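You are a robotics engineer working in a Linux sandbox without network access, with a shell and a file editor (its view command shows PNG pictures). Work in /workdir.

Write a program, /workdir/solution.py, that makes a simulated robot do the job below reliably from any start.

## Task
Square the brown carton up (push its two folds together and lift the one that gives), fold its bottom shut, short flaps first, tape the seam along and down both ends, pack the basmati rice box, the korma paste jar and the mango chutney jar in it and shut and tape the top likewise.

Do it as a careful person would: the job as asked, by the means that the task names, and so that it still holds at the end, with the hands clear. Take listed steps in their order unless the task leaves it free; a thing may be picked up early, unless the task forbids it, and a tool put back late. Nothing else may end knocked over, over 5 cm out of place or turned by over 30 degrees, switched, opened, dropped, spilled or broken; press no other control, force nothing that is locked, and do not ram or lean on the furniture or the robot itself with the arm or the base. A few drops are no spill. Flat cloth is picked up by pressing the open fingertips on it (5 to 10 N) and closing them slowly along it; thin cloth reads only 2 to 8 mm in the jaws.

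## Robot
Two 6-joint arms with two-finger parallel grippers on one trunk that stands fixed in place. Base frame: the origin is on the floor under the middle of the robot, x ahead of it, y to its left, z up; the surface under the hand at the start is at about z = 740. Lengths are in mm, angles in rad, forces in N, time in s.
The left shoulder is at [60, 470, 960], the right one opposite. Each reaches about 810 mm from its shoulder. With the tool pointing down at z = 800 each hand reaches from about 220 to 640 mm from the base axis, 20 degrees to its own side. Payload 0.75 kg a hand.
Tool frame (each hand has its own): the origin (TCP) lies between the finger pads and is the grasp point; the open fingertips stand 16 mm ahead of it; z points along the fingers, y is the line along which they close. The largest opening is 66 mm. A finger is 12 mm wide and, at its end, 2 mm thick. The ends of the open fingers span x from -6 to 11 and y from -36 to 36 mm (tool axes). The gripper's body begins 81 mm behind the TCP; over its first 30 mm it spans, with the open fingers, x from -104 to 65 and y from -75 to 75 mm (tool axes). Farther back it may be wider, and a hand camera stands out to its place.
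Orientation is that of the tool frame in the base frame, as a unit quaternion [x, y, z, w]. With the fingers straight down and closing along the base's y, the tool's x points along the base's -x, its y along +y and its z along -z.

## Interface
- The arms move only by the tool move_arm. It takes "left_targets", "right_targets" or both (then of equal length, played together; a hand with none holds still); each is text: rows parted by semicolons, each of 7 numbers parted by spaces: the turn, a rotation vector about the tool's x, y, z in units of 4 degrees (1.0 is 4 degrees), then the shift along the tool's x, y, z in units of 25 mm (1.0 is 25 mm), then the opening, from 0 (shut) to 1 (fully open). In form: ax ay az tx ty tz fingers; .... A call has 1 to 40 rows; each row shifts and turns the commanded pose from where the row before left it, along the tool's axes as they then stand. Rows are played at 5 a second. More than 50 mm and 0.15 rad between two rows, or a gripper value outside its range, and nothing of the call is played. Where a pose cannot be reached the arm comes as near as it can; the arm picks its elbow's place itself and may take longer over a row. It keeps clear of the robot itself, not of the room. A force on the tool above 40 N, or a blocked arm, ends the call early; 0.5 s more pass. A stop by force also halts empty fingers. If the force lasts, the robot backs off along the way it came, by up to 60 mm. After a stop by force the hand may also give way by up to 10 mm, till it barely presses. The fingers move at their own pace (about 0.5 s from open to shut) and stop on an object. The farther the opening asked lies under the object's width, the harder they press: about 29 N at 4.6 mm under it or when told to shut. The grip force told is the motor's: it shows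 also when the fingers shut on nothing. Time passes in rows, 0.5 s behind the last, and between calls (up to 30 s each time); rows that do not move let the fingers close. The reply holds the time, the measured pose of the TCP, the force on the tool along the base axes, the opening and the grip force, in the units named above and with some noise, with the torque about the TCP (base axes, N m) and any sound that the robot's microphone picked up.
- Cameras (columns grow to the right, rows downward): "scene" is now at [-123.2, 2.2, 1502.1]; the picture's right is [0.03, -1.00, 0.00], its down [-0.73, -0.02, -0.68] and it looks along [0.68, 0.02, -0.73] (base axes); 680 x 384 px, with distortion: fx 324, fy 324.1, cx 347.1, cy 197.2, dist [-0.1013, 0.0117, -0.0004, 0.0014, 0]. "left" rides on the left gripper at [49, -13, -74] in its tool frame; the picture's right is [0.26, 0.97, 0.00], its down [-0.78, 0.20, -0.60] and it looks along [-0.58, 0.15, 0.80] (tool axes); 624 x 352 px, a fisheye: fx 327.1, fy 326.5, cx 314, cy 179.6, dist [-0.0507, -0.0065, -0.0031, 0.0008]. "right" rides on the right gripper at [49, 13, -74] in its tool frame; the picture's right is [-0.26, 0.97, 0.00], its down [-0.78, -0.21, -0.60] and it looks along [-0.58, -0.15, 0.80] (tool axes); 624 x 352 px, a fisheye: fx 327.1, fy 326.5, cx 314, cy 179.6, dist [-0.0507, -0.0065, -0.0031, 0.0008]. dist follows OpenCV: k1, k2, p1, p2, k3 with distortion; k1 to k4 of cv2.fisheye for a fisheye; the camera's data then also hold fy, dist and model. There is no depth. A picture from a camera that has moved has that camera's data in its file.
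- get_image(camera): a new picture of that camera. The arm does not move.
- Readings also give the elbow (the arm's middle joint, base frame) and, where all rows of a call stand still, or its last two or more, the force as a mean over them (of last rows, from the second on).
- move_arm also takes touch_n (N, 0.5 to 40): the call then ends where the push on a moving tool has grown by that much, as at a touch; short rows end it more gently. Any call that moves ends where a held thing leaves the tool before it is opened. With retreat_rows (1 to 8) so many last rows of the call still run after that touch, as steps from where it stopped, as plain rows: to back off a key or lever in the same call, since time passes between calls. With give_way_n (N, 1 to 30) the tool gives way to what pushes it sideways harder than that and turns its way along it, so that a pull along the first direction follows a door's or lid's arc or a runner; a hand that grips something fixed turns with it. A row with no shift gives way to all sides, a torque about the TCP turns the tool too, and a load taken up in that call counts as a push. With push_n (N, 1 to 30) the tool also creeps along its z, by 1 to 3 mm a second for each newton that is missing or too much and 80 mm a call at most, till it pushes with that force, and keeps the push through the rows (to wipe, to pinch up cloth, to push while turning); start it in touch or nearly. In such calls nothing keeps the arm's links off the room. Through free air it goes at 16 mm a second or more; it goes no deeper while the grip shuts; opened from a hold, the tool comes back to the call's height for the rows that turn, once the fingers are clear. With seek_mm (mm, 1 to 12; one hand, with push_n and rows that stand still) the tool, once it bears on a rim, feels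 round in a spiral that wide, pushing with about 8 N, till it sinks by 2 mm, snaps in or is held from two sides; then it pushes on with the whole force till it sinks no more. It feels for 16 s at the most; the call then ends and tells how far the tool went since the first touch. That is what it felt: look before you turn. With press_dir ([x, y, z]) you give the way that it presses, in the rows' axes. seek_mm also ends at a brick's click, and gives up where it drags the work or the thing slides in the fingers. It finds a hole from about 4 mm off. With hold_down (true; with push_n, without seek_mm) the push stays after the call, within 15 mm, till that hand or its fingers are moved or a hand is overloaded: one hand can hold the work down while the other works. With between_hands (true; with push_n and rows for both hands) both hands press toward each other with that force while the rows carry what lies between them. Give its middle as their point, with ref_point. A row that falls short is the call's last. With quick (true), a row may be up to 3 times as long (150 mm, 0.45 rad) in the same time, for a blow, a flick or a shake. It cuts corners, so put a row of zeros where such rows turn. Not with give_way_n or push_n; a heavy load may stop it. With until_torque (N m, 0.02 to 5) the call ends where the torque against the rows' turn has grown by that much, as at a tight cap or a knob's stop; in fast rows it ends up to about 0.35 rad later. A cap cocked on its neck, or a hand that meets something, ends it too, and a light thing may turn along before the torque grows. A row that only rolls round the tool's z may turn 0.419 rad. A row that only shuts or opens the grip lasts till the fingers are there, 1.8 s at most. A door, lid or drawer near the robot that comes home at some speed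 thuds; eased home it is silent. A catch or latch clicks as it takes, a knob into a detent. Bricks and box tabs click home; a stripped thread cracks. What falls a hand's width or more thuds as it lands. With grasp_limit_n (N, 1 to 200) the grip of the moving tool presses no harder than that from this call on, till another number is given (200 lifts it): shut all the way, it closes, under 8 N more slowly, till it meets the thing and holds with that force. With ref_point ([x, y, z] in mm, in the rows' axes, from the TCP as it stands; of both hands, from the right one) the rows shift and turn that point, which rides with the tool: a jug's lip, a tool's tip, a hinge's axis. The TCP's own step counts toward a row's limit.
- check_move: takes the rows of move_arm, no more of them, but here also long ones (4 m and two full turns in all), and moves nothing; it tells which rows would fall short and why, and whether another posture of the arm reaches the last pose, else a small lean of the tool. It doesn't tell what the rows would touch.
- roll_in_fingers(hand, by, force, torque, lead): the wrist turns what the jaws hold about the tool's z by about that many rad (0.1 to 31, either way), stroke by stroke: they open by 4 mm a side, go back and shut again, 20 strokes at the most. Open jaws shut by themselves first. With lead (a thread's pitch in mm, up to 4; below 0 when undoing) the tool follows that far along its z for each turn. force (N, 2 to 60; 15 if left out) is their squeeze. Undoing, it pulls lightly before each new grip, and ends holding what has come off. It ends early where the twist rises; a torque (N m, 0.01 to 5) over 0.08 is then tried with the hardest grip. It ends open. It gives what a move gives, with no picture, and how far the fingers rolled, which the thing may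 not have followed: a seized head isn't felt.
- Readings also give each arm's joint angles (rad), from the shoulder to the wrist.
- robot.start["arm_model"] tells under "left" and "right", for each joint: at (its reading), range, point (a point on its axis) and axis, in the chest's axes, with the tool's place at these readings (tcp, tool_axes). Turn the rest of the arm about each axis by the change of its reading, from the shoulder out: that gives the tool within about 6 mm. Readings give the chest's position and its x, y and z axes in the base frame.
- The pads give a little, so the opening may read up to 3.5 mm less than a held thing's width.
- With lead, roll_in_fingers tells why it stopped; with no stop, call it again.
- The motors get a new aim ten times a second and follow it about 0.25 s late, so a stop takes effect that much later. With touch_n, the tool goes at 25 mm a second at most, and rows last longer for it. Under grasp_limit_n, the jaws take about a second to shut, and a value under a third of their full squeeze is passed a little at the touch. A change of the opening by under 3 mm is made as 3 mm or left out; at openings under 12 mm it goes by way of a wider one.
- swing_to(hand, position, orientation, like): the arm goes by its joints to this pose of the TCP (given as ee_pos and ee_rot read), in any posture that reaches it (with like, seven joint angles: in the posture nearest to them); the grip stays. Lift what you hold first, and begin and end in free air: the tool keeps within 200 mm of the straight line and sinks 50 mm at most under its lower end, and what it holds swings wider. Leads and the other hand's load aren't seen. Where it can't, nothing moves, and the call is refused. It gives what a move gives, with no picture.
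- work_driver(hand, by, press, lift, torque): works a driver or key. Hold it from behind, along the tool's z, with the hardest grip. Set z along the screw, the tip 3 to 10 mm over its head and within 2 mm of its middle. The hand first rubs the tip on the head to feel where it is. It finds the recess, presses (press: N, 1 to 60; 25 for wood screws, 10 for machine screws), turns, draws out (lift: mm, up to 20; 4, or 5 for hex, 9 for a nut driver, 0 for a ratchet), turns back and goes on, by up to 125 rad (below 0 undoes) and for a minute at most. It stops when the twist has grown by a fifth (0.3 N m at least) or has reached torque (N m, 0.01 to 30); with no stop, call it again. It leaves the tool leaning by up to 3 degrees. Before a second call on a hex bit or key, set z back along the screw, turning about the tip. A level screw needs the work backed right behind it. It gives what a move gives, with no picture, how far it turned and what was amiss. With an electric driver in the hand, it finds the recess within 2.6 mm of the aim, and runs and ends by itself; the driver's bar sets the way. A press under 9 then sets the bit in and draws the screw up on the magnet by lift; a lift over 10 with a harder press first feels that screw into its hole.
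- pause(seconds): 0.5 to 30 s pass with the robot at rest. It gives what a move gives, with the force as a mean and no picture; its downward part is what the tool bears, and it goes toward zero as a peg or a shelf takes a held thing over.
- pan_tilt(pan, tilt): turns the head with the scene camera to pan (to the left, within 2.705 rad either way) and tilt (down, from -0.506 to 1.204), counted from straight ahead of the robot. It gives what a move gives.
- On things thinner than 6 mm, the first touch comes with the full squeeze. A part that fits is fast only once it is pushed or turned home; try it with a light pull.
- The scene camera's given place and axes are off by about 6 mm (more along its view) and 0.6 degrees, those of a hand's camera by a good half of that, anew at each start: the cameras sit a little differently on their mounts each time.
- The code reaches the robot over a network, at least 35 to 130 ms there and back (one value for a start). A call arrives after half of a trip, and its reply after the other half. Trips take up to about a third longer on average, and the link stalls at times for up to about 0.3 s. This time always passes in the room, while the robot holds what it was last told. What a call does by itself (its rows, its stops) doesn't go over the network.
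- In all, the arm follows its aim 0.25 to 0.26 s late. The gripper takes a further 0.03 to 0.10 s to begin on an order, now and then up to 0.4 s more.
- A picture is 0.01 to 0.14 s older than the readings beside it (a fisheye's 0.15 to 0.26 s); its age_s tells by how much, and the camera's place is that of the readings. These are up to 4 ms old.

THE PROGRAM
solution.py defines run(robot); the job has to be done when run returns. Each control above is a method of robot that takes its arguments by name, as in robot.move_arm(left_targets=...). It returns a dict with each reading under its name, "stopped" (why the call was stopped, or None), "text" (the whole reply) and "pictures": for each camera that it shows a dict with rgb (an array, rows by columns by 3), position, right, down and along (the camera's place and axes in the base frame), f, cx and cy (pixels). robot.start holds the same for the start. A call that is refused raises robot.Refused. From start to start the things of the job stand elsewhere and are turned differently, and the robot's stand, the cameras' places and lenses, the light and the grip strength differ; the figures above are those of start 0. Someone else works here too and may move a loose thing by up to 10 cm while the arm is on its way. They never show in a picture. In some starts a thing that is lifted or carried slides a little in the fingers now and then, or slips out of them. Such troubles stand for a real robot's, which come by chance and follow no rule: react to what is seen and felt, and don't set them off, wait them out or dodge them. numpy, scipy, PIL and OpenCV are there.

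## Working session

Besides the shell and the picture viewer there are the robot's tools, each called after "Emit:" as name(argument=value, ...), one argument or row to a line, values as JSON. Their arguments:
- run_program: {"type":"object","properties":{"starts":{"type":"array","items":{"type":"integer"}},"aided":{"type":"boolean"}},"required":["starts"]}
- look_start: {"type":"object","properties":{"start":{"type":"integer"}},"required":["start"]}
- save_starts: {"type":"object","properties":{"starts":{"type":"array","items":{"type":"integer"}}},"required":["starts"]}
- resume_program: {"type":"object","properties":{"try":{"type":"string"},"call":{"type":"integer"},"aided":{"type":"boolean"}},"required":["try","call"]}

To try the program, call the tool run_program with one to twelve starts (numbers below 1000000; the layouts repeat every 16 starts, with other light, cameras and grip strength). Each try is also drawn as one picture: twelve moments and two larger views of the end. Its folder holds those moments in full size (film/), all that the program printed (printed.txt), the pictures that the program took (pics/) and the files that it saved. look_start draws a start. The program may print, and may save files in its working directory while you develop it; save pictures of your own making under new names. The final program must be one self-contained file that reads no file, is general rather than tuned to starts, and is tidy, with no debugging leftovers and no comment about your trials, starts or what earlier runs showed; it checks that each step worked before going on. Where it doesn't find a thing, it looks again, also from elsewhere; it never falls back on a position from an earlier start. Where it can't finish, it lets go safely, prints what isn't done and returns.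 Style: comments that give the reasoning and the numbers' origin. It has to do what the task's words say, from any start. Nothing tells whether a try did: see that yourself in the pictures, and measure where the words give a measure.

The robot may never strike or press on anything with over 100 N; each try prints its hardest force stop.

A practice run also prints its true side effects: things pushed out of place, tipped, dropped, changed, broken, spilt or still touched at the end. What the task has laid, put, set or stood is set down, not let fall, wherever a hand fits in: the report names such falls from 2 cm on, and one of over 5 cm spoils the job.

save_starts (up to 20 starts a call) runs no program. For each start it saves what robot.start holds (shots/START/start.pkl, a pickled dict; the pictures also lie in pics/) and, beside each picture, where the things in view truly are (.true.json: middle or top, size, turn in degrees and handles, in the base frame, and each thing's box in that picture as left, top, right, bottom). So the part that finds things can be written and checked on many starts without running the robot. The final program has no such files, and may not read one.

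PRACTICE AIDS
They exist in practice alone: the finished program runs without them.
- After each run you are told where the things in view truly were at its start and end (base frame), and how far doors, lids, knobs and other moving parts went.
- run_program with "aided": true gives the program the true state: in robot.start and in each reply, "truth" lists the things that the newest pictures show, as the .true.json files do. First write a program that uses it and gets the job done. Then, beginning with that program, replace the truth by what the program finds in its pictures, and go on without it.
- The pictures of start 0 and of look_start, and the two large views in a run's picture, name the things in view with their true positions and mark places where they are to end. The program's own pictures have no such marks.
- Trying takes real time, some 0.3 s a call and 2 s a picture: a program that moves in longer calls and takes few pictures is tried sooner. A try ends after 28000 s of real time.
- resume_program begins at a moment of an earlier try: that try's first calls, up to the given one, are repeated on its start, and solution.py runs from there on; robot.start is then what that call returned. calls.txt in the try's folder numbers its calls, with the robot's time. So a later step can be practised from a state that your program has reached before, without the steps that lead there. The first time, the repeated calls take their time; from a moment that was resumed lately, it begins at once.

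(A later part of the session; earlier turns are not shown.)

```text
truly, at the start (base frame, mm): brown carton middle [445.0, -205.0, 742.0], turned -90.0 degrees; basmati rice box middle [490.0, -28.0, 773.0], turned -100.0 degrees; brown carton inside top [400.0, -205.0, 818.0], turned -90.0 degrees; korma paste jar middle [604.0, 99.0, 773.0], turned 142.0 degrees; mango chutney jar middle [493.0, 167.0, 773.0], turned 62.0 degrees; lid middle [493.0, 167.0, 802.0], turned 62.0 degrees; gold star middle [445.0, 245.0, 777.0], turned -90.0 degrees; wooden bead middle [380.0, 306.0, 752.0], turned 90.0 degrees; brown carton back wall middle [445.0, -355.0, 751.0], turned to 178.0 degrees (shut 90.0, open 0.0); brown carton back bottom flap middle [356.0, -355.0, 751.0], turned to 0.0 degrees (shut 90.0, open 0.0); lid middle [604.0, 99.0, 802.0], turned 142.0 degrees; brown carton front bottom flap middle [356.0, -205.0, 742.0], turned to 0.0 degrees (shut 90.0, open 0.0); brown carton left wall middle [445.0, -170.0, 748.0], turned to 2.0 degrees (shut 90.0, open 0.0); red candle middle [532.0, 273.0, 773.0], turned 90.0 degrees; brown carton left bottom flap middle [360.0, -170.0, 748.0], turned to 0.0 degrees (shut 90.0, open 0.0); brown carton back top flap middle [534.0, -355.0, 751.0], turned to 0.0 degrees (shut 90.0, open 0.0)
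truly, at the end (base frame, mm): brown carton middle [388.0, 14.0, 792.0], turned -31.0 degrees; wooden bead middle [380.0, 430.0, 752.0], turned 90.0 degrees; wooden bead middle [380.0, 368.0, 752.0], turned 90.0 degrees; wooden bead middle [442.0, 399.0, 752.0], turned 90.0 degrees; wooden bead middle [380.0, 306.0, 752.0], turned 90.0 degrees; wooden bead middle [442.0, 337.0, 752.0], turned 90.0 degrees; red candle middle [532.0, 408.0, 773.0], turned 90.0 degrees; red tree stand middle [485.0, 610.0, 855.0], turned -90.0 degrees; red tape gun middle [460.0, -624.0, 769.0], turned 13.0 degrees; white candle middle [532.0, 363.0, 773.0], turned 90.0 degrees; gold star middle [445.0, 245.0, 777.0], turned -90.0 degrees; white candle middle [532.0, 318.0, 773.0], turned 90.0 degrees; red candle middle [577.0, 408.0, 773.0], turned 90.0 degrees; red candle middle [577.0, 363.0, 773.0], turned 90.0 degrees; red candle middle [532.0, 273.0, 773.0], turned 90.0 degrees; candle holder middle [555.0, 340.0, 748.0], turned -90.0 degrees
truly, parts that move: brown carton back wall turns from 90 (shut) to 0 (open) degrees: 178 at the start, 45 to 178 on the way, 90.4 at the end; brown carton back bottom flap turns from 90 (shut) to 0 (open) degrees: 0 at the start, -2.5 to 90.6 on the way, 90 at the end; brown carton front bottom flap turns from 90 (shut) to 0 (open) degrees: 0 at the start, -0.1 to 90.6 on the way, 90 at the end; brown carton left wall turns from 90 (shut) to 0 (open) degrees: 2 at the start, 2 to 135 on the way, 89.6 at the end; brown carton left bottom flap turns from 90 (shut) to 0 (open) degrees: 0 at the start, 0 to 151.6 on the way, 89.7 at the end; brown carton back top flap turns from 90 (shut) to 0 (open) degrees: 0 at the start, -77.8 to 91.1 on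 the way, 90.2 at the end; brown carton front top flap turns from 90 (shut) to 0 (open) degrees: 0 at the start, -77.7 to 90.5 on the way, 90.3 at the end; brown carton left top flap turns from 90 (shut) to 0 (open) degrees: 0 at the start, -74.3 to 110.8 on the way, 90 at the end

start 135: the program ran to its end; ended at 1124 s after 521 calls; force stops 0; side effects: none; picture: runs/163_start135/film.png
truly, at the start (base frame, mm): brown carton middle [395.0, -205.0, 742.0], turned -90.0 degrees; basmati rice box middle [560.0, 41.0, 773.0], turned 42.0 degrees; brown carton inside top [350.0, -205.0, 818.0], turned -90.0 degrees; korma paste jar middle [353.0, 42.0, 773.0], turned 1.0 degrees; mango chutney jar middle [447.0, 156.0, 773.0], turned -149.0 degrees; lid middle [353.0, 42.0, 802.0], turned 1.0 degrees; brown carton left wall middle [395.0, -170.0, 748.0], turned to 2.0 degrees (shut 90.0, open 0.0); lid middle [447.0, 156.0, 802.0], turned -149.0 degrees; brown carton left bottom flap middle [310.0, -170.0, 748.0], turned to 0.0 degrees (shut 90.0, open 0.0); brown carton front bottom flap middle [306.0, -205.0, 742.0], turned to 0.0 degrees (shut 90.0, open 0.0); brown carton left top flap middle [480.0, -170.0, 748.0], turned to 0.0 degrees (shut 90.0, open 0.0); brown carton front top flap middle [484.0, -205.0, 742.0], turned to 0.0 degrees (shut 90.0, open 0.0); brown carton back wall middle [395.0, -355.0, 751.0], turned to 178.0 degrees (shut 90.0, open 0.0); brown carton back bottom flap middle [306.0, -355.0, 751.0], turned to 0.0 degrees (shut 90.0, open 0.0); gold star middle [395.0, 245.0, 777.0], turned -90.0 degrees; brown carton back top flap middle [484.0, -355.0, 751.0], turned to 0.0 degrees (shut 90.0, open 0.0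)
truly, at the end (base frame, mm): brown carton middle [381.0, 22.0, 792.0], turned -30.0 degrees; wooden bead middle [330.0, 430.0, 752.0], turned 90.0 degrees; wooden bead middle [330.0, 368.0, 752.0], turned 90.0 degrees; wooden bead middle [392.0, 399.0, 752.0], turned 90.0 degrees; wooden bead middle [392.0, 337.0, 752.0], turned 90.0 degrees; red candle middle [482.0, 408.0, 773.0], turned 90.0 degrees; wooden bead middle [330.0, 306.0, 752.0], turned 90.0 degrees; red tape gun middle [409.0, -622.0, 769.0], turned 17.0 degrees; red tree stand middle [435.0, 610.0, 855.0], turned -90.0 degrees; white candle middle [482.0, 363.0, 773.0], turned 90.0 degrees; red candle middle [527.0, 408.0, 773.0], turned 90.0 degrees; white candle middle [482.0, 318.0, 773.0], turned 90.0 degrees; gold star middle [395.0, 244.0, 777.0], turned -88.0 degrees; red candle middle [527.0, 363.0, 773.0], turned 90.0 degrees; red candle middle [482.0, 273.0, 773.0], turned 90.0 degrees; candle holder middle [505.0, 340.0, 748.0], turned -90.0 degrees
truly, parts that move: brown carton left wall turns from 90 (shut) to 0 (open) degrees: 2 at the start, 2 to 135 on the way, 87.5 at the end; brown carton left bottom flap turns from 90 (shut) to 0 (open) degrees: 0 at the start, 0 to 150.5 on the way, 89.7 at the end; brown carton front bottom flap turns from 90 (shut) to 0 (open) degrees: 0 at the start, -0.7 to 90.4 on the way, 90 at the end; brown carton left top flap turns from 90 (shut) to 0 (open) degrees: 0 at the start, -73.3 to 109.7 on the way, 90 at the end; brown carton front top flap turns from 90 (shut) to 0 (open) degrees: 0 at the start, -76.1 to 90.3 on the way, 90.3 at the end; brown carton back wall turns from 90 (shut) to 0 (open) degrees: 178 at the start, 45 to 178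 on the way, 92.5 at the end; brown carton back bottom flap turns from 90 (shut) to 0 (open) degrees: 0 at the start, -2.4 to 90.4 on the way, 90 at the end; brown carton back top flap turns from 90 (shut) to 0 (open) degrees: 0 at the start, -78.3 to 90.4 on the way, 90.2 at the end

start 136: the program ran to its end; ended at 1289 s after 594 calls; force stops 0; side effects: none; picture: runs/163_start136/film.png
truly, at the start (base frame, mm): basmati rice box middle [599.0, 126.0, 773.0], turned 9.0 degrees; brown carton inside top [396.0, -110.0, 818.0], turned -117.0 degrees; korma paste jar middle [477.0, 81.0, 773.0], turned 10.0 degrees; mango chutney jar middle [314.0, 87.0, 773.0], turned -32.0 degrees; lid middle [314.0, 87.0, 802.0], turned -32.0 degrees; lid middle [477.0, 81.0, 802.0], turned 10.0 degrees; brown carton back wall middle [367.0, -264.0, 751.0], turned to 178.0 degrees (shut 90.0, open 0.0); brown carton back bottom flap middle [288.0, -224.0, 751.0], turned to 0.0 degrees (shut 90.0, open 0.0); brown carton front bottom flap middle [357.0, -90.0, 742.0], turned to 0.0 degrees (shut 90.0, open 0.0); gold star middle [445.0, 295.0, 777.0], turned -90.0 degrees; brown carton left wall middle [452.0, -100.0, 748.0], turned to 2.0 degrees (shut 90.0, open 0.0); brown carton left bottom flap middle [376.0, -61.0, 748.0], turned to 0.0 degrees (shut 90.0, open 0.0); brown carton back top flap middle [446.0, -305.0, 751.0], turned to 0.0 degrees (shut 90.0, open 0.0); brown carton front top flap middle [515.0, -172.0, 742.0], turned to 0.0 degrees (shut 90.0, open 0.0); brown carton left top flap middle [527.0, -138.0, 748.0], turned to 0.0 degrees (shut 90.0, open 0.0); wooden bead middle [380.0, 356.0, 752.0], turned 90.0 degrees
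truly, at the end (base frame, mm): brown carton middle [394.0, 13.0, 792.0], turned -31.0 degrees; wooden bead middle [380.0, 480.0, 752.0], turned 90.0 degrees; wooden bead middle [380.0, 418.0, 752.0], turned 90.0 degrees; red tape gun middle [421.0, -494.0, 769.0], turned 15.0 degrees; wooden bead middle [380.0, 356.0, 752.0], turned 90.0 degrees; wooden bead middle [442.0, 449.0, 752.0], turned 90.0 degrees; wooden bead middle [442.0, 387.0, 752.0], turned 90.0 degrees; gold star middle [445.0, 295.0, 777.0], turned -90.0 degrees; red candle middle [532.0, 458.0, 773.0], turned 90.0 degrees; white candle middle [532.0, 413.0, 773.0], turned 90.0 degrees; white candle middle [532.0, 368.0, 773.0], turned 90.0 degrees; red candle middle [532.0, 323.0, 773.0], turned 90.0 degrees; red candle middle [577.0, 458.0, 773.0], turned 90.0 degrees; red tree stand middle [485.0, 660.0, 855.0], turned -90.0 degrees; red candle middle [577.0, 413.0, 773.0], turned 90.0 degrees; candle holder middle [555.0, 390.0, 748.0], turned -90.0 degrees
truly, parts that move: brown carton back wall turns from 90 (shut) to 0 (open) degrees: 178 at the start, 45 to 178 on the way, 92.6 at the end; brown carton back bottom flap turns from 90 (shut) to 0 (open) degrees: 0 at the start, -3 to 90.5 on the way, 90 at the end; brown carton front bottom flap turns from 90 (shut) to 0 (open) degrees: 0 at the start, -0.2 to 90.4 on the way, 90 at the end; brown carton left wall turns from 90 (shut) to 0 (open) degrees: 2 at the start, 2 to 135 on the way, 87.4 at the end; brown carton left bottom flap turns from 90 (shut) to 0 (open) degrees: 0 at the start, 0 to 153.5 on the way, 89.7 at the end; brown carton back top flap turns from 90 (shut) to 0 (open) degrees: 0 at the start, -79.9 to 90.4 on the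 way, 90.2 at the end; brown carton front top flap turns from 90 (shut) to 0 (open) degrees: 0 at the start, -68 to 90.3 on the way, 90.3 at the end; brown carton left top flap turns from 90 (shut) to 0 (open) degrees: 0 at the start, -73.4 to 107.8 on the way, 90 at the end

start 137: the program ran to its end; ended at 1103 s after 517 calls; force stops 0; side effects: none; picture: runs/163_start137/film.png
truly, at the start (base frame, mm): basmati rice box middle [588.0, 188.0, 773.0], turned -128.0 degrees; brown carton inside top [424.0, -82.0, 818.0], turned -109.0 degrees; korma paste jar middle [471.0, 200.0, 773.0], turned 116.0 degrees; mango chutney jar middle [387.0, 139.0, 773.0], turned -82.0 degrees; lid middle [387.0, 139.0, 802.0], turned -82.0 degrees; lid middle [471.0, 200.0, 802.0], turned 116.0 degrees; brown carton back bottom flap middle [333.0, -209.0, 751.0], turned to 0.0 degrees (shut 90.0, open 0.0); brown carton front bottom flap middle [382.0, -67.0, 742.0], turned to 0.0 degrees (shut 90.0, open 0.0); brown carton left bottom flap middle [398.0, -35.0, 748.0], turned to 0.0 degrees (shut 90.0, open 0.0); brown carton back wall middle [417.0, -238.0, 751.0], turned to 178.0 degrees (shut 90.0, open 0.0); brown carton left wall middle [478.0, -63.0, 748.0], turned to 2.0 degrees (shut 90.0, open 0.0); gold star middle [445.0, 395.0, 777.0], turned -90.0 degrees; brown carton back top flap middle [501.0, -267.0, 751.0], turned to 0.0 degrees (shut 90.0, open 0.0); brown carton left top flap middle [558.0, -91.0, 748.0], turned to 0.0 degrees (shut 90.0, open 0.0); brown carton front top flap middle [550.0, -126.0, 742.0], turned to 0.0 degrees (shut 90.0, open 0.0); wooden bead middle [380.0, 456.0, 752.0], turned 90.0 degrees
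truly, at the end (base frame, mm): brown carton middle [392.0, 16.0, 792.0], turned -31.0 degrees; wooden bead middle [380.0, 456.0, 752.0], turned 90.0 degrees; wooden bead middle [380.0, 518.0, 752.0], turned 90.0 degrees; gold star middle [445.0, 395.0, 777.0], turned -90.0 degrees; wooden bead middle [380.0, 580.0, 752.0], turned 90.0 degrees; red tape gun middle [454.0, -449.0, 769.0], turned 16.0 degrees; wooden bead middle [442.0, 487.0, 752.0], turned 90.0 degrees; wooden bead middle [442.0, 549.0, 752.0], turned 90.0 degrees; white candle middle [532.0, 468.0, 773.0], turned 90.0 degrees; white candle middle [532.0, 513.0, 773.0], turned 90.0 degrees; red candle middle [532.0, 423.0, 773.0], turned 90.0 degrees; red candle middle [532.0, 558.0, 773.0], turned 90.0 degrees; white candle middle [577.0, 468.0, 773.0], turned 90.0 degrees; red candle middle [577.0, 513.0, 773.0], turned 90.0 degrees; white candle middle [577.0, 423.0, 773.0], turned 90.0 degrees; candle holder middle [555.0, 490.0, 748.0], turned -90.0 degrees
truly, parts that move: brown carton back bottom flap turns from 90 (shut) to 0 (open) degrees: 0 at the start, -2.7 to 90.6 on the way, 90 at the end; brown carton front bottom flap turns from 90 (shut) to 0 (open) degrees: 0 at the start, 0 to 90.6 on the way, 90 at the end; brown carton left bottom flap turns from 90 (shut) to 0 (open) degrees: 0 at the start, 0 to 153.4 on the way, 90 at the end; brown carton back wall turns from 90 (shut) to 0 (open) degrees: 178 at the start, 45 to 178 on the way, 91.6 at the end; brown carton left wall turns from 90 (shut) to 0 (open) degrees: 2 at the start, 2 to 135 on the way, 88.4 at the end; brown carton back top flap turns from 90 (shut) to 0 (open) degrees: 0 at the start, -78.9 to 90.4 on the way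, 90.2 at the end; brown carton left top flap turns from 90 (shut) to 0 (open) degrees: 0 at the start, -69.4 to 109.6 on the way, 90 at the end; brown carton front top flap turns from 90 (shut) to 0 (open) degrees: 0 at the start, -75.7 to 90.3 on the way, 90.3 at the end

start 138: the program ran to its end; ended at 973 s after 439 calls; force stops 0; side effects: none; picture: runs/163_start138/film.png
truly, at the start (base frame, mm): brown carton middle [445.0, -55.0, 742.0], turned -90.0 degrees; basmati rice box middle [572.0, 280.0, 773.0], turned 40.0 degrees; brown carton inside top [400.0, -55.0, 818.0], turned -90.0 degrees; korma paste jar middle [610.0, 165.0, 773.0], turned 123.0 degrees; mango chutney jar middle [447.0, 241.0, 773.0], turned -113.0 degrees; lid middle [447.0, 241.0, 802.0], turned -113.0 degrees; gold star middle [445.0, 395.0, 777.0], turned -90.0 degrees; brown carton left bottom flap middle [360.0, -20.0, 748.0], turned to 0.0 degrees (shut 90.0, open 0.0); brown carton front bottom flap middle [356.0, -55.0, 742.0], turned to 0.0 degrees (shut 90.0, open 0.0); lid middle [610.0, 165.0, 802.0], turned 123.0 degrees; brown carton back bottom flap middle [356.0, -205.0, 751.0], turned to 0.0 degrees (shut 90.0, open 0.0); brown carton left wall middle [445.0, -20.0, 748.0], turned to 2.0 degrees (shut 90.0, open 0.0); wooden bead middle [380.0, 456.0, 752.0], turned 90.0 degrees; red candle middle [532.0, 423.0, 773.0], turned 90.0 degrees; brown carton back wall middle [445.0, -205.0, 751.0], turned to 178.0 degrees (shut 90.0, open 0.0); wooden bead middle [442.0, 487.0, 752.0], turned 90.0 degrees
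truly, at the end (base frame, mm): brown carton middle [394.0, 13.0, 792.0], turned -30.0 degrees; wooden bead middle [380.0, 456.0, 752.0], turned 90.0 degrees; wooden bead middle [380.0, 518.0, 752.0], turned 90.0 degrees; gold star middle [445.0, 395.0, 777.0], turned -90.0 degrees; wooden bead middle [380.0, 580.0, 752.0], turned 90.0 degrees; wooden bead middle [442.0, 487.0, 752.0], turned 90.0 degrees; red tape gun middle [461.0, -466.0, 769.0], turned 10.0 degrees; wooden bead middle [442.0, 549.0, 752.0], turned 90.0 degrees; white candle middle [532.0, 468.0, 773.0], turned 90.0 degrees; white candle middle [532.0, 513.0, 773.0], turned 90.0 degrees; red candle middle [532.0, 423.0, 773.0], turned 90.0 degrees; red candle middle [532.0, 558.0, 773.0], turned 90.0 degrees; white candle middle [577.0, 468.0, 773.0], turned 90.0 degrees; red candle middle [577.0, 513.0, 773.0], turned 90.0 degrees; white candle middle [577.0, 423.0, 773.0], turned 90.0 degrees; candle holder middle [555.0, 490.0, 748.0], turned -90.0 degrees
truly, parts that move: brown carton left bottom flap turns from 90 (shut) to 0 (open) degrees: 0 at the start, 0 to 150.2 on the way, 89.7 at the end; brown carton front bottom flap turns from 90 (shut) to 0 (open) degrees: 0 at the start, -0.3 to 90.5 on the way, 90 at the end; brown carton back bottom flap turns from 90 (shut) to 0 (open) degrees: 0 at the start, -3.2 to 90.5 on the way, 90 at the end; brown carton left wall turns from 90 (shut) to 0 (open) degrees: 2 at the start, 2 to 135 on the way, 88.4 at the end; brown carton back wall turns from 90 (shut) to 0 (open) degrees: 178 at the start, 45 to 178 on the way, 91.6 at the end; brown carton left top flap turns from 90 (shut) to 0 (open) degrees: 0 at the start, -74.5 to 108.9 on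 the way, 90 at the end; brown carton front top flap turns from 90 (shut) to 0 (open) degrees: 0 at the start, -75 to 90.3 on the way, 90.3 at the end; brown carton back top flap turns from 90 (shut) to 0 (open) degrees: 0 at the start, -77.7 to 90.4 on the way, 90.2 at the end

start 139: the program ran to its end; ended at 1050 s after 488 calls; force stops 0; side effects: none; picture: runs/163_start139/film.png
truly, at the start (base frame, mm): brown carton middle [362.0, -162.0, 742.0], turned -69.0 degrees; basmati rice box middle [507.0, 96.0, 773.0], turned 36.0 degrees; brown carton inside top [320.0, -178.0, 818.0], turned -69.0 degrees; korma paste jar middle [386.0, 29.0, 773.0], turned -58.0 degrees; mango chutney jar middle [531.0, 242.0, 773.0], turned -148.0 degrees; lid middle [386.0, 29.0, 802.0], turned -58.0 degrees; brown carton back wall middle [415.0, -302.0, 751.0], turned to 178.0 degrees (shut 90.0, open 0.0); brown carton back top flap middle [498.0, -270.0, 751.0], turned to 0.0 degrees (shut 90.0, open 0.0); brown carton back bottom flap middle [332.0, -334.0, 751.0], turned to 0.0 degrees (shut 90.0, open 0.0); brown carton left wall middle [349.0, -129.0, 748.0], turned to 2.0 degrees (shut 90.0, open 0.0); brown carton front top flap middle [445.0, -130.0, 742.0], turned to 0.0 degrees (shut 90.0, open 0.0); brown carton left top flap middle [429.0, -99.0, 748.0], turned to 0.0 degrees (shut 90.0, open 0.0); brown carton front bottom flap middle [279.0, -194.0, 742.0], turned to 0.0 degrees (shut 90.0, open 0.0); brown carton left bottom flap middle [270.0, -159.0, 748.0], turned to 0.0 degrees (shut 90.0, open 0.0); lid middle [531.0, 242.0, 802.0], turned -148.0 degrees; gold star middle [445.0, 295.0, 777.0], turned -90.0 degrees
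truly, at the end (base frame, mm): brown carton middle [395.0, 16.0, 792.0], turned -32.0 degrees; wooden bead middle [380.0, 480.0, 752.0], turned 90.0 degrees; wooden bead middle [380.0, 418.0, 752.0], turned 90.0 degrees; wooden bead middle [380.0, 356.0, 752.0], turned 90.0 degrees; wooden bead middle [442.0, 449.0, 752.0], turned 90.0 degrees; wooden bead middle [442.0, 387.0, 752.0], turned 90.0 degrees; red tape gun middle [489.0, -536.0, 769.0], turned 2.0 degrees; gold star middle [445.0, 295.0, 777.0], turned -90.0 degrees; red candle middle [532.0, 458.0, 773.0], turned 90.0 degrees; white candle middle [532.0, 413.0, 773.0], turned 90.0 degrees; white candle middle [532.0, 368.0, 773.0], turned 90.0 degrees; red tree stand middle [485.0, 660.0, 855.0], turned -90.0 degrees; red candle middle [532.0, 323.0, 773.0], turned 90.0 degrees; red candle middle [577.0, 458.0, 773.0], turned 90.0 degrees; red candle middle [577.0, 413.0, 773.0], turned 90.0 degrees; candle holder middle [555.0, 390.0, 748.0], turned -90.0 degrees
truly, parts that move: brown carton back wall turns from 90 (shut) to 0 (open) degrees: 178 at the start, 45 to 178 on the way, 91.6 at the end; brown carton back top flap turns from 90 (shut) to 0 (open) degrees: 0 at the start, -78.4 to 90.4 on the way, 90.2 at the end; brown carton back bottom flap turns from 90 (shut) to 0 (open) degrees: 0 at the start, -4.6 to 90.5 on the way, 90 at the end; brown carton left wall turns from 90 (shut) to 0 (open) degrees: 2 at the start, 2 to 135 on the way, 88.4 at the end; brown carton front top flap turns from 90 (shut) to 0 (open) degrees: 0 at the start, -76.1 to 90.3 on the way, 90.3 at the end; brown carton left top flap turns from 90 (shut) to 0 (open) degrees: 0 at the start, -72.6 to 108.6 on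 the way, 90 at the end; brown carton front bottom flap turns from 90 (shut) to 0 (open) degrees: 0 at the start, -0.4 to 90.5 on the way, 90 at the end; brown carton left bottom flap turns from 90 (shut) to 0 (open) degrees: 0 at the start, 0 to 150.9 on the way, 89.7 at the end
```

```bash
cd /workdir && ./st 163
```

```text
## 163_start128 1:calibrate 2:room 3:room 4:room 5:fetch 6:fetch 7:open_up 8:stand_up 9:short 10:long 11:tape 12:g 13:ok 14:tip_over 15:set_upright 16:splay 17:pack 18:pack 19:pack 20:top 21:tape 22:g 23:ok done 
## 163_start129 1:calibrate 2:room 3:right_good 4:room 5:room 6:room 7:fetch 8:fetch 9:open_up 10:stand_up 11:short 12:long 13:tape 14:g 15:ok 16:tip_over 17:set_upright 18:splay 19:pack 20:pack 21:pack 22:top 23:tape 24:g 25:ok done 
!! [50] row 8 (left hand): the held thing left the tool :: put:1438 < make_room:1590
   [252] carton_by_hands EYE-OFF [-12.6   4.6] -0.1
   [278] carton_by_hands EYE-OFF [-12.5   3.3] -0.1
   [318] carton_by_hands EYE-OFF [-11.7   2.8] 0.2
## 163_start130 1:calibrate 2:room 3:room 4:fetch 5:fetch 6:open_up 7:stand_up 8:short 9:long 10:tape 11:g 12:ok 13:tip_over 14:set_upright 15:splay 16:pack 17:pack 18:pack 19:top 20:tape 21:g 22:ok done 
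## 163_start131 1:calibrate 2:room 3:right_good 4:room 5:fetch 6:open_up 7:stand_up 8:short 9:long 10:tape 11:g 12:ok 13:tip_over 14:set_upright 15:splay 16:pack 17:pack 18:pack 19:top 20:tape 21:g 22:tape 23:g 24:ok done 
!! [46] the rice box is not under the hand :: good_under_hand:1166 < pick:1415 < make_room:1577
## 163_start132 1:calibrate 2:room 3:room 4:fetch 5:open_up 6:stand_up 7:short 8:long 9:tape 10:g 11:ok 12:tip_over 13:set_upright 14:splay 15:pack 16:pack 17:pack 18:top 19:tape 20:g 21:ok done 
## 163_start133 1:calibrate 2:room 3:room 4:room 5:fetch 6:fetch 7:open_up 8:stand_up 9:short 10:long 11:tape 12:g 13:ok 14:tip_over 15:set_upright 16:splay 17:pack 18:pack 19:pack 20:top 21:tape 22:g 23:ok done 
## 163_start134 1:calibrate 2:room 3:room 4:fetch 5:fetch 6:open_up 7:stand_up 8:short 9:long 10:tape 11:g 12:ok 13:tip_over 14:set_upright 15:splay 16:pack 17:pack 18:pack 19:top 20:tape 21:g 22:ok done 
   [4] carton EYE-OFF [-12.1  18.6] 0.4
## 163_start135 1:calibrate 2:room 3:room 4:room 5:fetch 6:fetch 7:open_up 8:stand_up 9:short 10:long 11:tape 12:g 13:ok 14:tip_over 15:set_upright 16:splay 17:pack 18:right_good 19:pack 20:pack 21:pack 22:top 23:tape 24:g 25:ok done 
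!! [333] the rice box is not under the hand :: good_under_hand:1166 < pick:1415 < pack:1601
## 163_start136 1:calibrate 2:room 3:room 4:room 5:fetch 6:fetch 7:fetch 8:open_up 9:stand_up 10:short 11:long 12:tape 13:g 14:tape 15:g 16:ok 17:tip_over 18:set_upright 19:splay 20:pack 21:pack 22:pack 23:top 24:tape 25:g 26:g 27:ok done 
!! [271] the roller sinks between the flaps :: tape_along_top:2135 < tape:2192
    >>[563] heard: thud
!! [563] row 33 (right hand): the held thing left the tool :: play:291 < swing:334 < put_gun_back:2005 < tape:2195
## 163_start137 1:calibrate 2:room 3:room 4:fetch 5:room 6:fetch 7:fetch 8:open_up 9:stand_up 10:short 11:long 12:tape 13:g 14:ok 15:tip_over 16:set_upright 17:splay 18:pack 19:pack 20:pack 21:top 22:tape 23:g 24:ok done 
## 163_start138 1:calibrate 2:room 3:fetch 4:open_up 5:stand_up 6:short 7:long 8:tape 9:g 10:ok 11:tip_over 12:set_upright 13:splay 14:pack 15:pack 16:pack 17:top 18:tape 19:g 20:ok done 
## 163_start139 1:calibrate 2:room 3:room 4:fetch 5:fetch 6:open_up 7:stand_up 8:short 9:long 10:tape 11:g 12:ok 13:tip_over 14:set_upright 15:splay 16:pack 17:pack 18:pack 19:top 20:tape 21:g 22:ok done 
```

```bash
cd /workdir && W=200 ./sl 131 20 22 163 | head -80; echo ------; W=200 ./sl 136 12 12 163 | head -60
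```

```text
== 20 tape @377 t=834 real 1062
 [381] l [190 141 943] e[1 0 -2] F[1 0 3] | r [391 -183 939] e[-2 -3 -6] F[-8 -4 -1] | (352,-37) 59 btf=53 ftf=47 ltf=88 lw=89
 [382] l [227 40 833] e[-1 1 -3] F[-1 -2 4] | r [476 -110 831] e[0 -3 -6] F[2 0 4] | (352,-37) 59 btf=53 ftf=47 ltf=88 lw=89
 [383] carton_by_hands 0.3s: upright [356.4 -33. ] psi 60.7 sh 90 flaps [90 90 90 90 -27 37 48 48] | err [-1.1 5.9] 1.8 true sh 89 [90 90 90 90 88 91 47 53] tilt 0
 [384] l [248 26 826] e[-14 6 -10] F[-10 17 6] | r [459 -111 816] e[16 -23 -20] F[20 3 -6] | (352,-40) 59 btf=53 ftf=47 ltf=88 lw=89
 [385] l [252 14 825] e[-18 5 -11] F[-11 17 4] | r [461 -127 817] e[14 -22 -19] F[18 3 -7] | (355,-54) 58 btf=53 ftf=47 ltf=88 lw=89
 [386] l [234 35 823] e[-1 3 -13] F[2 -10 -7] | r [478 -128 830] e[-4 0 -6] F[-14 -6 2] | (355,-54) 58 btf=53 ftf=47 ltf=88 lw=89
 [387] l [195 134 937] e[1 0 -8] F[1 -10 -1] | r [395 -197 933] e[-2 0 -12] F[10 5 -2] | (355,-54) 58 btf=53 ftf=47 ltf=88 lw=89
 [388] l [299 470 1051] e[104 336 106] F[2 0 -5] | 
 [389] r [302 -469 1057] e[-95 -272 112] F[7 1 2] | 
 carton score 789.91
 [390] carton 0.6s: upright [356.9 -48.5] psi 59.5 sh 90 flaps [90 90 90 90 -27 37 48 48]
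 tape gun score 0.88
 [391] gun 0.3s: [465.3 -468.4] 11 err [4.3 3.6] 1
 [392] l [239 90 945] e[-1 -1 -2] F[0 -2 5] w65.7 | (355,-54) 58 btf=53 ftf=47 ltf=88 lw=89
 [393] l [284 -5 928] e[-4 3 -8] F[-3 8 2] w65.7 | (355,-54) 58 btf=53 ftf=47 ltf=88 lw=89
 [394] carton_by_hands 0.3s: upright [357. -48.9] psi 59.1 sh 90 flaps [90 90 90 90 -27 37 48 48] | err [0.7 5.7] 1.5 true sh 89 [90 90 90 90 88 91 47 53] tilt 0
 [395] carton_under_hand 0.2s: [36.3 3.6]
 [396] l [261 13 920] e[-1 2 -16] F[3 -13 -1] w65.7 | (355,-54) 58 btf=53 ftf=47 ltf=88 lw=89
 [397] l [255 7 858] e[-7 -4 4] F[-3 -1 12] w65.7 | (355,-54) 58 btf=53 lw=89
 [398] l [260 8 858] e[-2 -2 4] F[-2 0 12] w44.1 | (356,-59) 59 btf=53 lw=89
 [399] carton_by_hands 0.1s: upright [357.1 -54.4] psi 59.3 sh 90 flaps [90 90 90 90 90 90 90 90] | err [1.2 5. ] 0.6 true sh 89 [90 90 90 90 90 91 90 53] tilt 0
 [400] r [419 -493 966] e[-1 1 -2] F[0 -2 3] w59.7 | (356,-59) 59 btf=53 lw=89
 [401] r [420 -495 826] e[0 0 -2] F[2 -1 5] w59.7 | (356,-59) 59 btf=53 lw=89
 [402] gun_under_hand 0.3s: [478.1 -465.9] 10 err [17.1 6.1] 0
 [403] r [417 -496 811] e[0 -2 -2] F[3 -2 4] w59.7 | (355,-59) 59 btf=53 lw=89
 [404] r [427 -492 765] e[-5 -1 -3] F[-4 0 4] w59.7 | (355,-59) 59 btf=53 lw=89
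 [405] r [427 -493 765] e[-5 -1 -3] F[-5 0 3] w21.7 | (355,-59) 59 btf=53 lw=89
 [406] r [425 -491 950] e[-7 0 -18] F[2 0 -9] w21.7 | est [-447 -252 96] true [-442 -263 100]
 [407] r [563 -265 1007] e[-2 -3 -14] F[-14 -1 -6] w21.7 | est [-174 -73 8] true [-172 -85 10]
 [408] r [593 -213 979] e[-4 -2 -16] F[-14 -4 -4] w21.7 | est [-174 -14 -20] true [-173 -27 -18]
 [409] roller 0.1s: [186.5 35. 7.5] guess [186. 35. 12.] at [-173.6 -18.5 826.7] true [-172.7 -26.9 829.1]
 [410] r [595 -214 939] e[-3 0 -12] F[1 0 -1] w21.7 | est [-149 -2 -34] true [-148 -10 -31]
 >>[411] heard: rip, snap, rip
 [411] r [567 -215 924] e[12 -27 -27] F[20 -2 -7] w21.7 | est [-129 -12 -52] true [-131 -19 -51] RIP RIP
 [412] r [565 -214 925] e[14 -29 -26] F[19 -2 -8] w22.0 | est [-127 -12 -52] true [-131 -17 -54]
 >>[413] heard: snap, rip
 [413] r [562 -209 944] e[11 -25 -34] F[6 -3 -11] w22.4 | est [-122 -11 -33] true [-131 -14 -39] RIP
 [414] r [562 -206 969] e[13 -25 -34] F[8 -2 -11] w22.4 | est [-121 -8 -8] true [-131 -9 -16] RIP RIP
 [415] r [537 -171 1018] e[4 -5 -28] F[12 2 -5] w22.4 | est [-107 -1 17] true [-115 3 13]
 [416] r [501 -135 1042] e[2 -2 -31] F[10 6 -6] w21.7 | est [-94 -5 20] true [-97 -1 19]
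 [417] roller 0.1s: [186.5 35. 7.5] guess [186.5 35. 7.5] at [-94.5 -4.8 866.8] true [-98.9 0.3 866.7]
 [418] r [501 -134 1035] e[2 -1 -30] F[12 4 4] w21.7 | est [-94 3 13] true [-92 7 14]
 [419] r [461 -117 1035] e[3 -2 8] F[10 4 3] w21.7 | est [-51 -2 12] true [-50 4 15]
 >>[420] heard: snap
 [420] r [405 -85 1035] e[2 -2 8] F[9 6 3] w21.7 | est [12 -2 12] true [14 3 15]
 [421] l [258 18 878] e[-4 7 -20] F[0 0 -7] w43.7 | est [12 -2 12] true [14 3 15]
 [422] l [346 26 885] e[-5 3 -8] F[-9 8 2] w65.7 | est [12 -2 12] true [14 3 15]
 [423] l [350 22 885] e[-6 2 -8] F[-10 9 2] w65.7 | est [12 -2 12] true [14 3 15]
 [424] l [357 15 862] e[1 -5 15] F[-4 3 18] w65.7 | est [12 -2 12] true [14 3 15]
 [425] carton_by_hands 0.1s: upright [357.6 -56. ] psi 59.3 sh 90 flaps [90 90 90 90 90 90 90 90] | err [-0. 3.9] 0.6 true sh 89 [90 90 90 90 90 91 90 53] tilt 0
 [426] roller 0.1s: [186.5 35. 7.5] guess [186.5 35. 7.5] at [12.1 -2.1 858.8] true [14.5 2.8 861.6]
 [427] r [367 -64 1034] e[2 -2 7] F[3 2 -1] w21.7 | est [56 -3 12] true [57 3 15]
 [428] r [329 -42 1034] e[3 -3 8] F[9 7 4] w21.7 | est [99 -3 11] true [101 7 15]
 [429] r [322 -42 1041] e[-4 -2 -10] F[0 1 -10] w21.7 | est [101 -16 16] true [104 -6 20]
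 [430] r [204 26 1055] e[-3 -5 2] F[0 -10 -6] w21.7 | est [112 -13 28] true [116 -4 28]
 [431] r [108 81 979] e[-2 -7 3] F[3 -12 -1] w21.7 | est [121 -11 27] true [126 1 24]
 [432] r [98 98 945] e[-2 -7 2] F[4 -13 -2] w21.7 | est [138 -1 -5] true [142 9 -8]
 [433] r [98 97 943] e[-5 -6 0] F[-2 6 -4] w21.7 | est [137 -2 -8] true [140 8 -9]
 [434] r [110 83 932] e[-24 -1 -10] F[-8 18 -10] w21.7 | est [121 -3 -20] true [127 7 -24]
 [435] r [112 81 926] e[-24 -2 3] F[-6 6 -2] w21.7 | est [121 -2 -29] true [128 7 -34]
 [436] r [113 80 909] e[-24 -1 7] F[-6 4 0] w21.7 | est [121 -2 -48] true [128 8 -52]
 [437] r [105 92 914] e[-1 -6 2] F[4 -14 -1] w21.7 | est [129 -2 -37] true [136 8 -42]
 [438] r [86 71 1047] e[-4 0 -8] F[-3 16 -2] w21.7 | est [259 -36 13] true [261 -25 17]
 [439] r [85 70 1038] e[-5 -1 -18] F[0 -1 -2] w21.7 | 
 [440] r [256 -177 1102] e[0 2 -11] F[4 7 -2] w21.7 | est [57 -160 69] true [61 -151 70]
 [441] l [292 112 935] e[-3 0 -12] F[8 -7 -2] w65.7 | est [59 -160 69] true [63 -152 70]
 [442] l [302 469 1056] e[7 357 109] F[8 -1 3] w65.7 | 
 [443] r [422 -449 974] e[-2 1 -5] F[0 1 -2] w21.7 | est [-383 -168 134] true [-384 -179 120]
 [444] r [418 -491 960] e[-3 0 -5] F[0 0 -2] w21.7 | est [-439 -251 116] true [-435 -261 101]
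 [445] r [413 -491 788] e[-8 0 -7] F[-5 0 3] w21.7 | est [-437 -256 -60] true [-434 -269 -70]
 [446] r [421 -490 788] e[-8 1 -6] F[-6 1 2] w21.7 | est [-442 -250 -57] true [-440 -264 -70]
 [447] r [424 -490 775] e[-5 2 -5] F[-4 1 5] w21.7 | est [-443 -247 -69] true [-441 -260 -77]
 [448] r [423 -490 772] e[-6 2 -4] F[-4 2 5] w21.7 | est [-443 -247 -73] true [-441 -261 -77]
 [449] r [423 -489 768] e[-6 2 -4] F[-4 2 5] w21.7 | est [-443 -247 -77] true [-441 -261 -77]
 [450] r [423 -489 765] e[-5 2 -3] F[-6 1 9] w21.7 | est [-444 -248 -79] true [-441 -262 -78]
 [451] r [427 -489 765] e[-2 2 0] F[-9 1 16] w21.7 | est [-446 -247 -77] true [-444 -259 -78]
 [452] r [425 -491 761] e[-4 0 -4] F[-2 0 3] w52.8 | est [-447 -251 -82] true [-443 -259 -77]
 [453] r [424 -490 903] e[-5 1 -11] F[0 -1 -5] w52.8 | (355,-59) 59 
 [454] r [299 -470 1052] e[-130 21 138] F[0 0 -5] w52.8 | 
------
== 12 tape @220 t=458 real 559
 [223] l [186 127 1015] e[0 3 -2] F[0 1 4] | r [392 -190 1011] e[-2 -4 -6] F[-9 -5 -3] | (357,-49) 62 bbf=48 fbf=48 ftf=2 lbf=93 rbf=96
 [224] l [223 22 906] e[0 1 -2] F[0 -1 3] | r [477 -118 901] e[-1 -3 -7] F[-8 -4 0] | (357,-49) 62 bbf=48 fbf=48 ftf=2 lbf=93 rbf=96
 [225] r [478 -115 907] e[-1 -3 -8] F[-15 -10 -1] | (357,-49) 62 bbf=48 fbf=48 ftf=2 lbf=93 rbf=96
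 [226] carton_by_hands 0.3s: bottom up [350.5 -44.6] psi 62.9 sh 90 flaps [90 90 48 48 0 0 0 0] | err [7.3 0.4] 1.4 true sh 90 [93 96 48 48 0 0 2 0] tilt 0
 [227] l [238 5 899] e[-20 2 -9] F[-9 14 4] | r [462 -115 895] e[17 -20 -20] F[23 6 -3] | (352,-53) 64 bbf=48 fbf=48 lbf=93 lw=87 rbf=96
 [228] l [247 4 893] e[-24 -6 -15] F[-6 -8 0] | r [465 -125 896] e[17 -22 -20] F[22 4 -3] | (359,-59) 62 bbf=48 fbf=48 lbf=93 lw=87 rbf=96
 [229] l [235 34 893] e[0 3 -15] F[2 -10 -4] | r [480 -125 907] e[-4 0 -8] F[-15 -7 -1] | (359,-48) 59 bbf=48 fbf=48 lbf=93 lw=87 rbf=96
 [230] l [194 132 1009] e[0 -1 -8] F[2 -8 1] | r [399 -193 1004] e[1 2 -13] F[12 5 0] | (359,-48) 59 bbf=48 fbf=48 lbf=93 lw=87 rbf=96
 [231] l [299 470 1052] e[105 336 35] F[2 -1 -5] | 
 [232] r [302 -469 1056] e[-96 -275 39] F[8 1 3] | 
 carton score 925.23
 [233] carton 0.6s: bottom up [356.9 -46.6] psi 59.8 sh 90 flaps [90 90 48 48 0 0 0 0] | err [3. 0.1] 0.8 true sh 87 [93 96 48 48 0 0 1 1] tilt 0
 tape gun score 0.87
 [234] gun 0.3s: [436. -495.4] 16 err [-2. 3.6] 2
 [235] l [238 98 1010] e[-2 5 -9] F[-2 6 -1] w65.9 | (359,-48) 59 bbf=48 fbf=48 lbf=93 lw=87 rbf=96
 [236] l [286 -5 1002] e[-2 2 -6] F[-2 5 1] w65.9 | (359,-48) 59 bbf=48 fbf=48 lbf=93 lw=87 rbf=96
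 [237] carton_by_hands 0.3s: bottom up [357.5 -46.6] psi 59.8 sh 90 flaps [90 90 48 48 0 0 0 0] | err [2.3 0.3] 0.8 true sh 87 [93 96 48 48 0 0 1 1] tilt 0
 [238] carton_under_hand 0.2s: [-2.1 -0.5]
 [239] l [288 -9 936] e[0 -3 10] F[-2 -1 15] w64.9 | (359,-49) 59 lbf=93 lw=87 rbf=96
 [240] l [288 -10 936] e[1 -3 10] F[0 -1 15] w45.1 | (358,-51) 59 ftf=3 lbf=93 lw=87 rbf=96
 [241] carton_by_hands 0.1s: bottom up [359.4 -49.1] psi 59.5 sh 90 flaps [90 90 90 90 0 0 0 0] | err [-0.6 2.5] 0.7 true sh 87 [93 96 90 90 0 0 3 -1] tilt 0
 [242] r [393 -525 967] e[0 1 -1] F[1 0 4] w59.4 | (358,-51) 59 ftf=3 lbf=93 lw=87 rbf=96
 [243] r [391 -526 826] e[-2 0 -2] F[2 0 4] w59.4 | (358,-51) 59 ftf=3 lbf=93 lw=87 rbf=96
 [244] gun_under_hand 0.3s: [448.9 -491.9] 16 err [10.9 7.1] 1
 [245] r [390 -527 812] e[0 0 -1] F[1 -1 5] w59.4 | (358,-51) 59 ftf=3 lbf=93 lw=87 rbf=96
 [246] r [401 -520 766] e[-4 2 -2] F[-5 2 5] w59.4 | (358,-51) 59 ftf=3 lbf=93 lw=87 rbf=96
 [247] r [402 -520 766] e[-4 2 -2] F[-5 0 5] w21.8 | (358,-51) 59 ftf=3 lbf=93 lw=87 rbf=96
 [248] r [398 -519 951] e[-7 2 -17] F[2 0 -11] w21.6 | est [-427 -276 26] true [-428 -289 18]
 [249] r [569 -258 1077] e[0 -2 -16] F[-17 -2 -10] w21.6 | est [-177 -67 5] true [-180 -61 13]
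 [250] r [598 -207 1050] e[-1 -3 -17] F[-19 -5 -8] w21.6 | est [-175 -10 -20] true [-180 -3 -13]
 [251] roller 0.1s: [181.5 35. 24. ] guess [186. 35. 12.] at [-177.4 1.6 902.4] true [-179.7 -3.1 906.1]
 [252] r [587 -219 988] e[-1 -1 -32] F[21 4 -5] w21.6 | est [-147 1 -51] true [-149 -3 -46]
 [253] r [560 -213 992] e[10 -17 -28] F[21 1 -5] w21.8 | est [-125 -3 -50] true [-129 -7 -48]
 [254] r [553 -213 993] e[14 -23 -27] F[21 0 -5] w22.1 | est [-121 -5 -51] true [-129 -11 -55]
 [255] r [550 -212 993] e[16 -25 -27] F[21 -1 -6] w22.3 | est [-119 -5 -51] true [-127 -11 -55]
 [256] r [547 -207 1021] e[12 -21 -34] F[6 -2 -12] w23.1 | est [-113 -5 -24] true [-127 -14 -35] RIP
 [257] r [548 -206 1041] e[16 -23 -35] F[8 -2 -11] w23.1 | est [-113 -3 -3] true [-127 -12 -15] RIP
 [258] r [530 -179 1082] e[6 -6 -32] F[5 -1 -9] w22.9 | est [-111 1 12] true [-127 -7 4]
 [259] r [497 -142 1112] e[5 -1 -33] F[4 1 -9] w21.8 | est [-96 2 22] true [-100 -4 22] RIP
 [260] roller 0.1s: [185. 35. 23.5] guess [181.5 35. 24. ] at [-95.7 1.5 937.7] true [-100.2 -4. 940.7]
 [261] r [493 -145 1118] e[5 2 -27] F[17 8 2] w21.8 | est [-96 -2 24] true [-101 -5 27]
 [262] r [492 -147 1106] e[3 1 -32] F[14 7 5] w21.8 | est [-95 1 12] true [-97 -2 17]
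 [263] r [453 -124 1105] e[5 0 7] F[12 6 5] w21.8 | est [-51 1 11] true [-50 -1 17] RIP RIP
 [264] r [400 -93 1103] e[6 -1 6] F[9 5 8] w21.8 | est [12 5 11] true [15 3 17] RIP RIP
 [265] l [286 -2 947] e[-1 4 -23] F[0 -1 -6] w43.9 | est [13 5 10] true [18 5 17]
 [266] l [349 31 957] e[-4 2 -9] F[-9 8 0] w65.9 | est [12 5 10] true [18 5 17]
 [267] l [352 23 935] e[-1 -6 17] F[4 -4 18] w65.9 | est [12 5 10] true [18 5 17]
 [268] carton_by_hands 0.1s: bottom up [356.9 -47.2] psi 59.5 sh 90 flaps [90 90 90 90 0 0 0 0] | err [2.2 0.4] 0.8 true sh 87 [93 96 90 90 0 0 1 1] tilt 0
 [269] roller 0.1s: [189. 35. 28.5] guess [185. 35. 23.5] at [12.9 9.6 924.7] true [17.7 5.2 936.4]
 [270] r [355 -73 1102] e[4 0 6] F[7 6 8] w22.1 | est [61 6 5] true [66 5 17] RIP RIP
 [271] r [308 -51 1095] e[-4 3 1] F[0 3 0] w22.5 | est [112 -4 -3] true [121 -1 11] RIP
tape: the roller sinks between the flaps
!! [271] the roller sinks between the flaps :: tape_along_top:2135 < tape:2192
 [273] r [311 -55 1139] e[-1 -2 -1] F[-6 -8 -9] w21.8 | est [103 -9 39] true [103 -9 48]
 >>[274] heard: snap
 [274] r [398 -519 973] e[-4 1 6] F[9 -4 -4] w21.8 | est [-429 -272 32] true [-427 -286 24]
 [275] r [397 -522 808] e[-4 -1 12] F[2 -1 1] w21.6 | est [-432 -278 -129] true [-429 -291 -139]
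 [276] r [395 -519 776] e[-7 1 14] F[-4 2 5] w21.8 | est [-427 -275 -161] true [-426 -287 -149]
 [277] r [394 -519 773] e[-7 1 14] F[-4 1 8] w21.8 | est [-427 -276 -165] true [-426 -287 -150]
```

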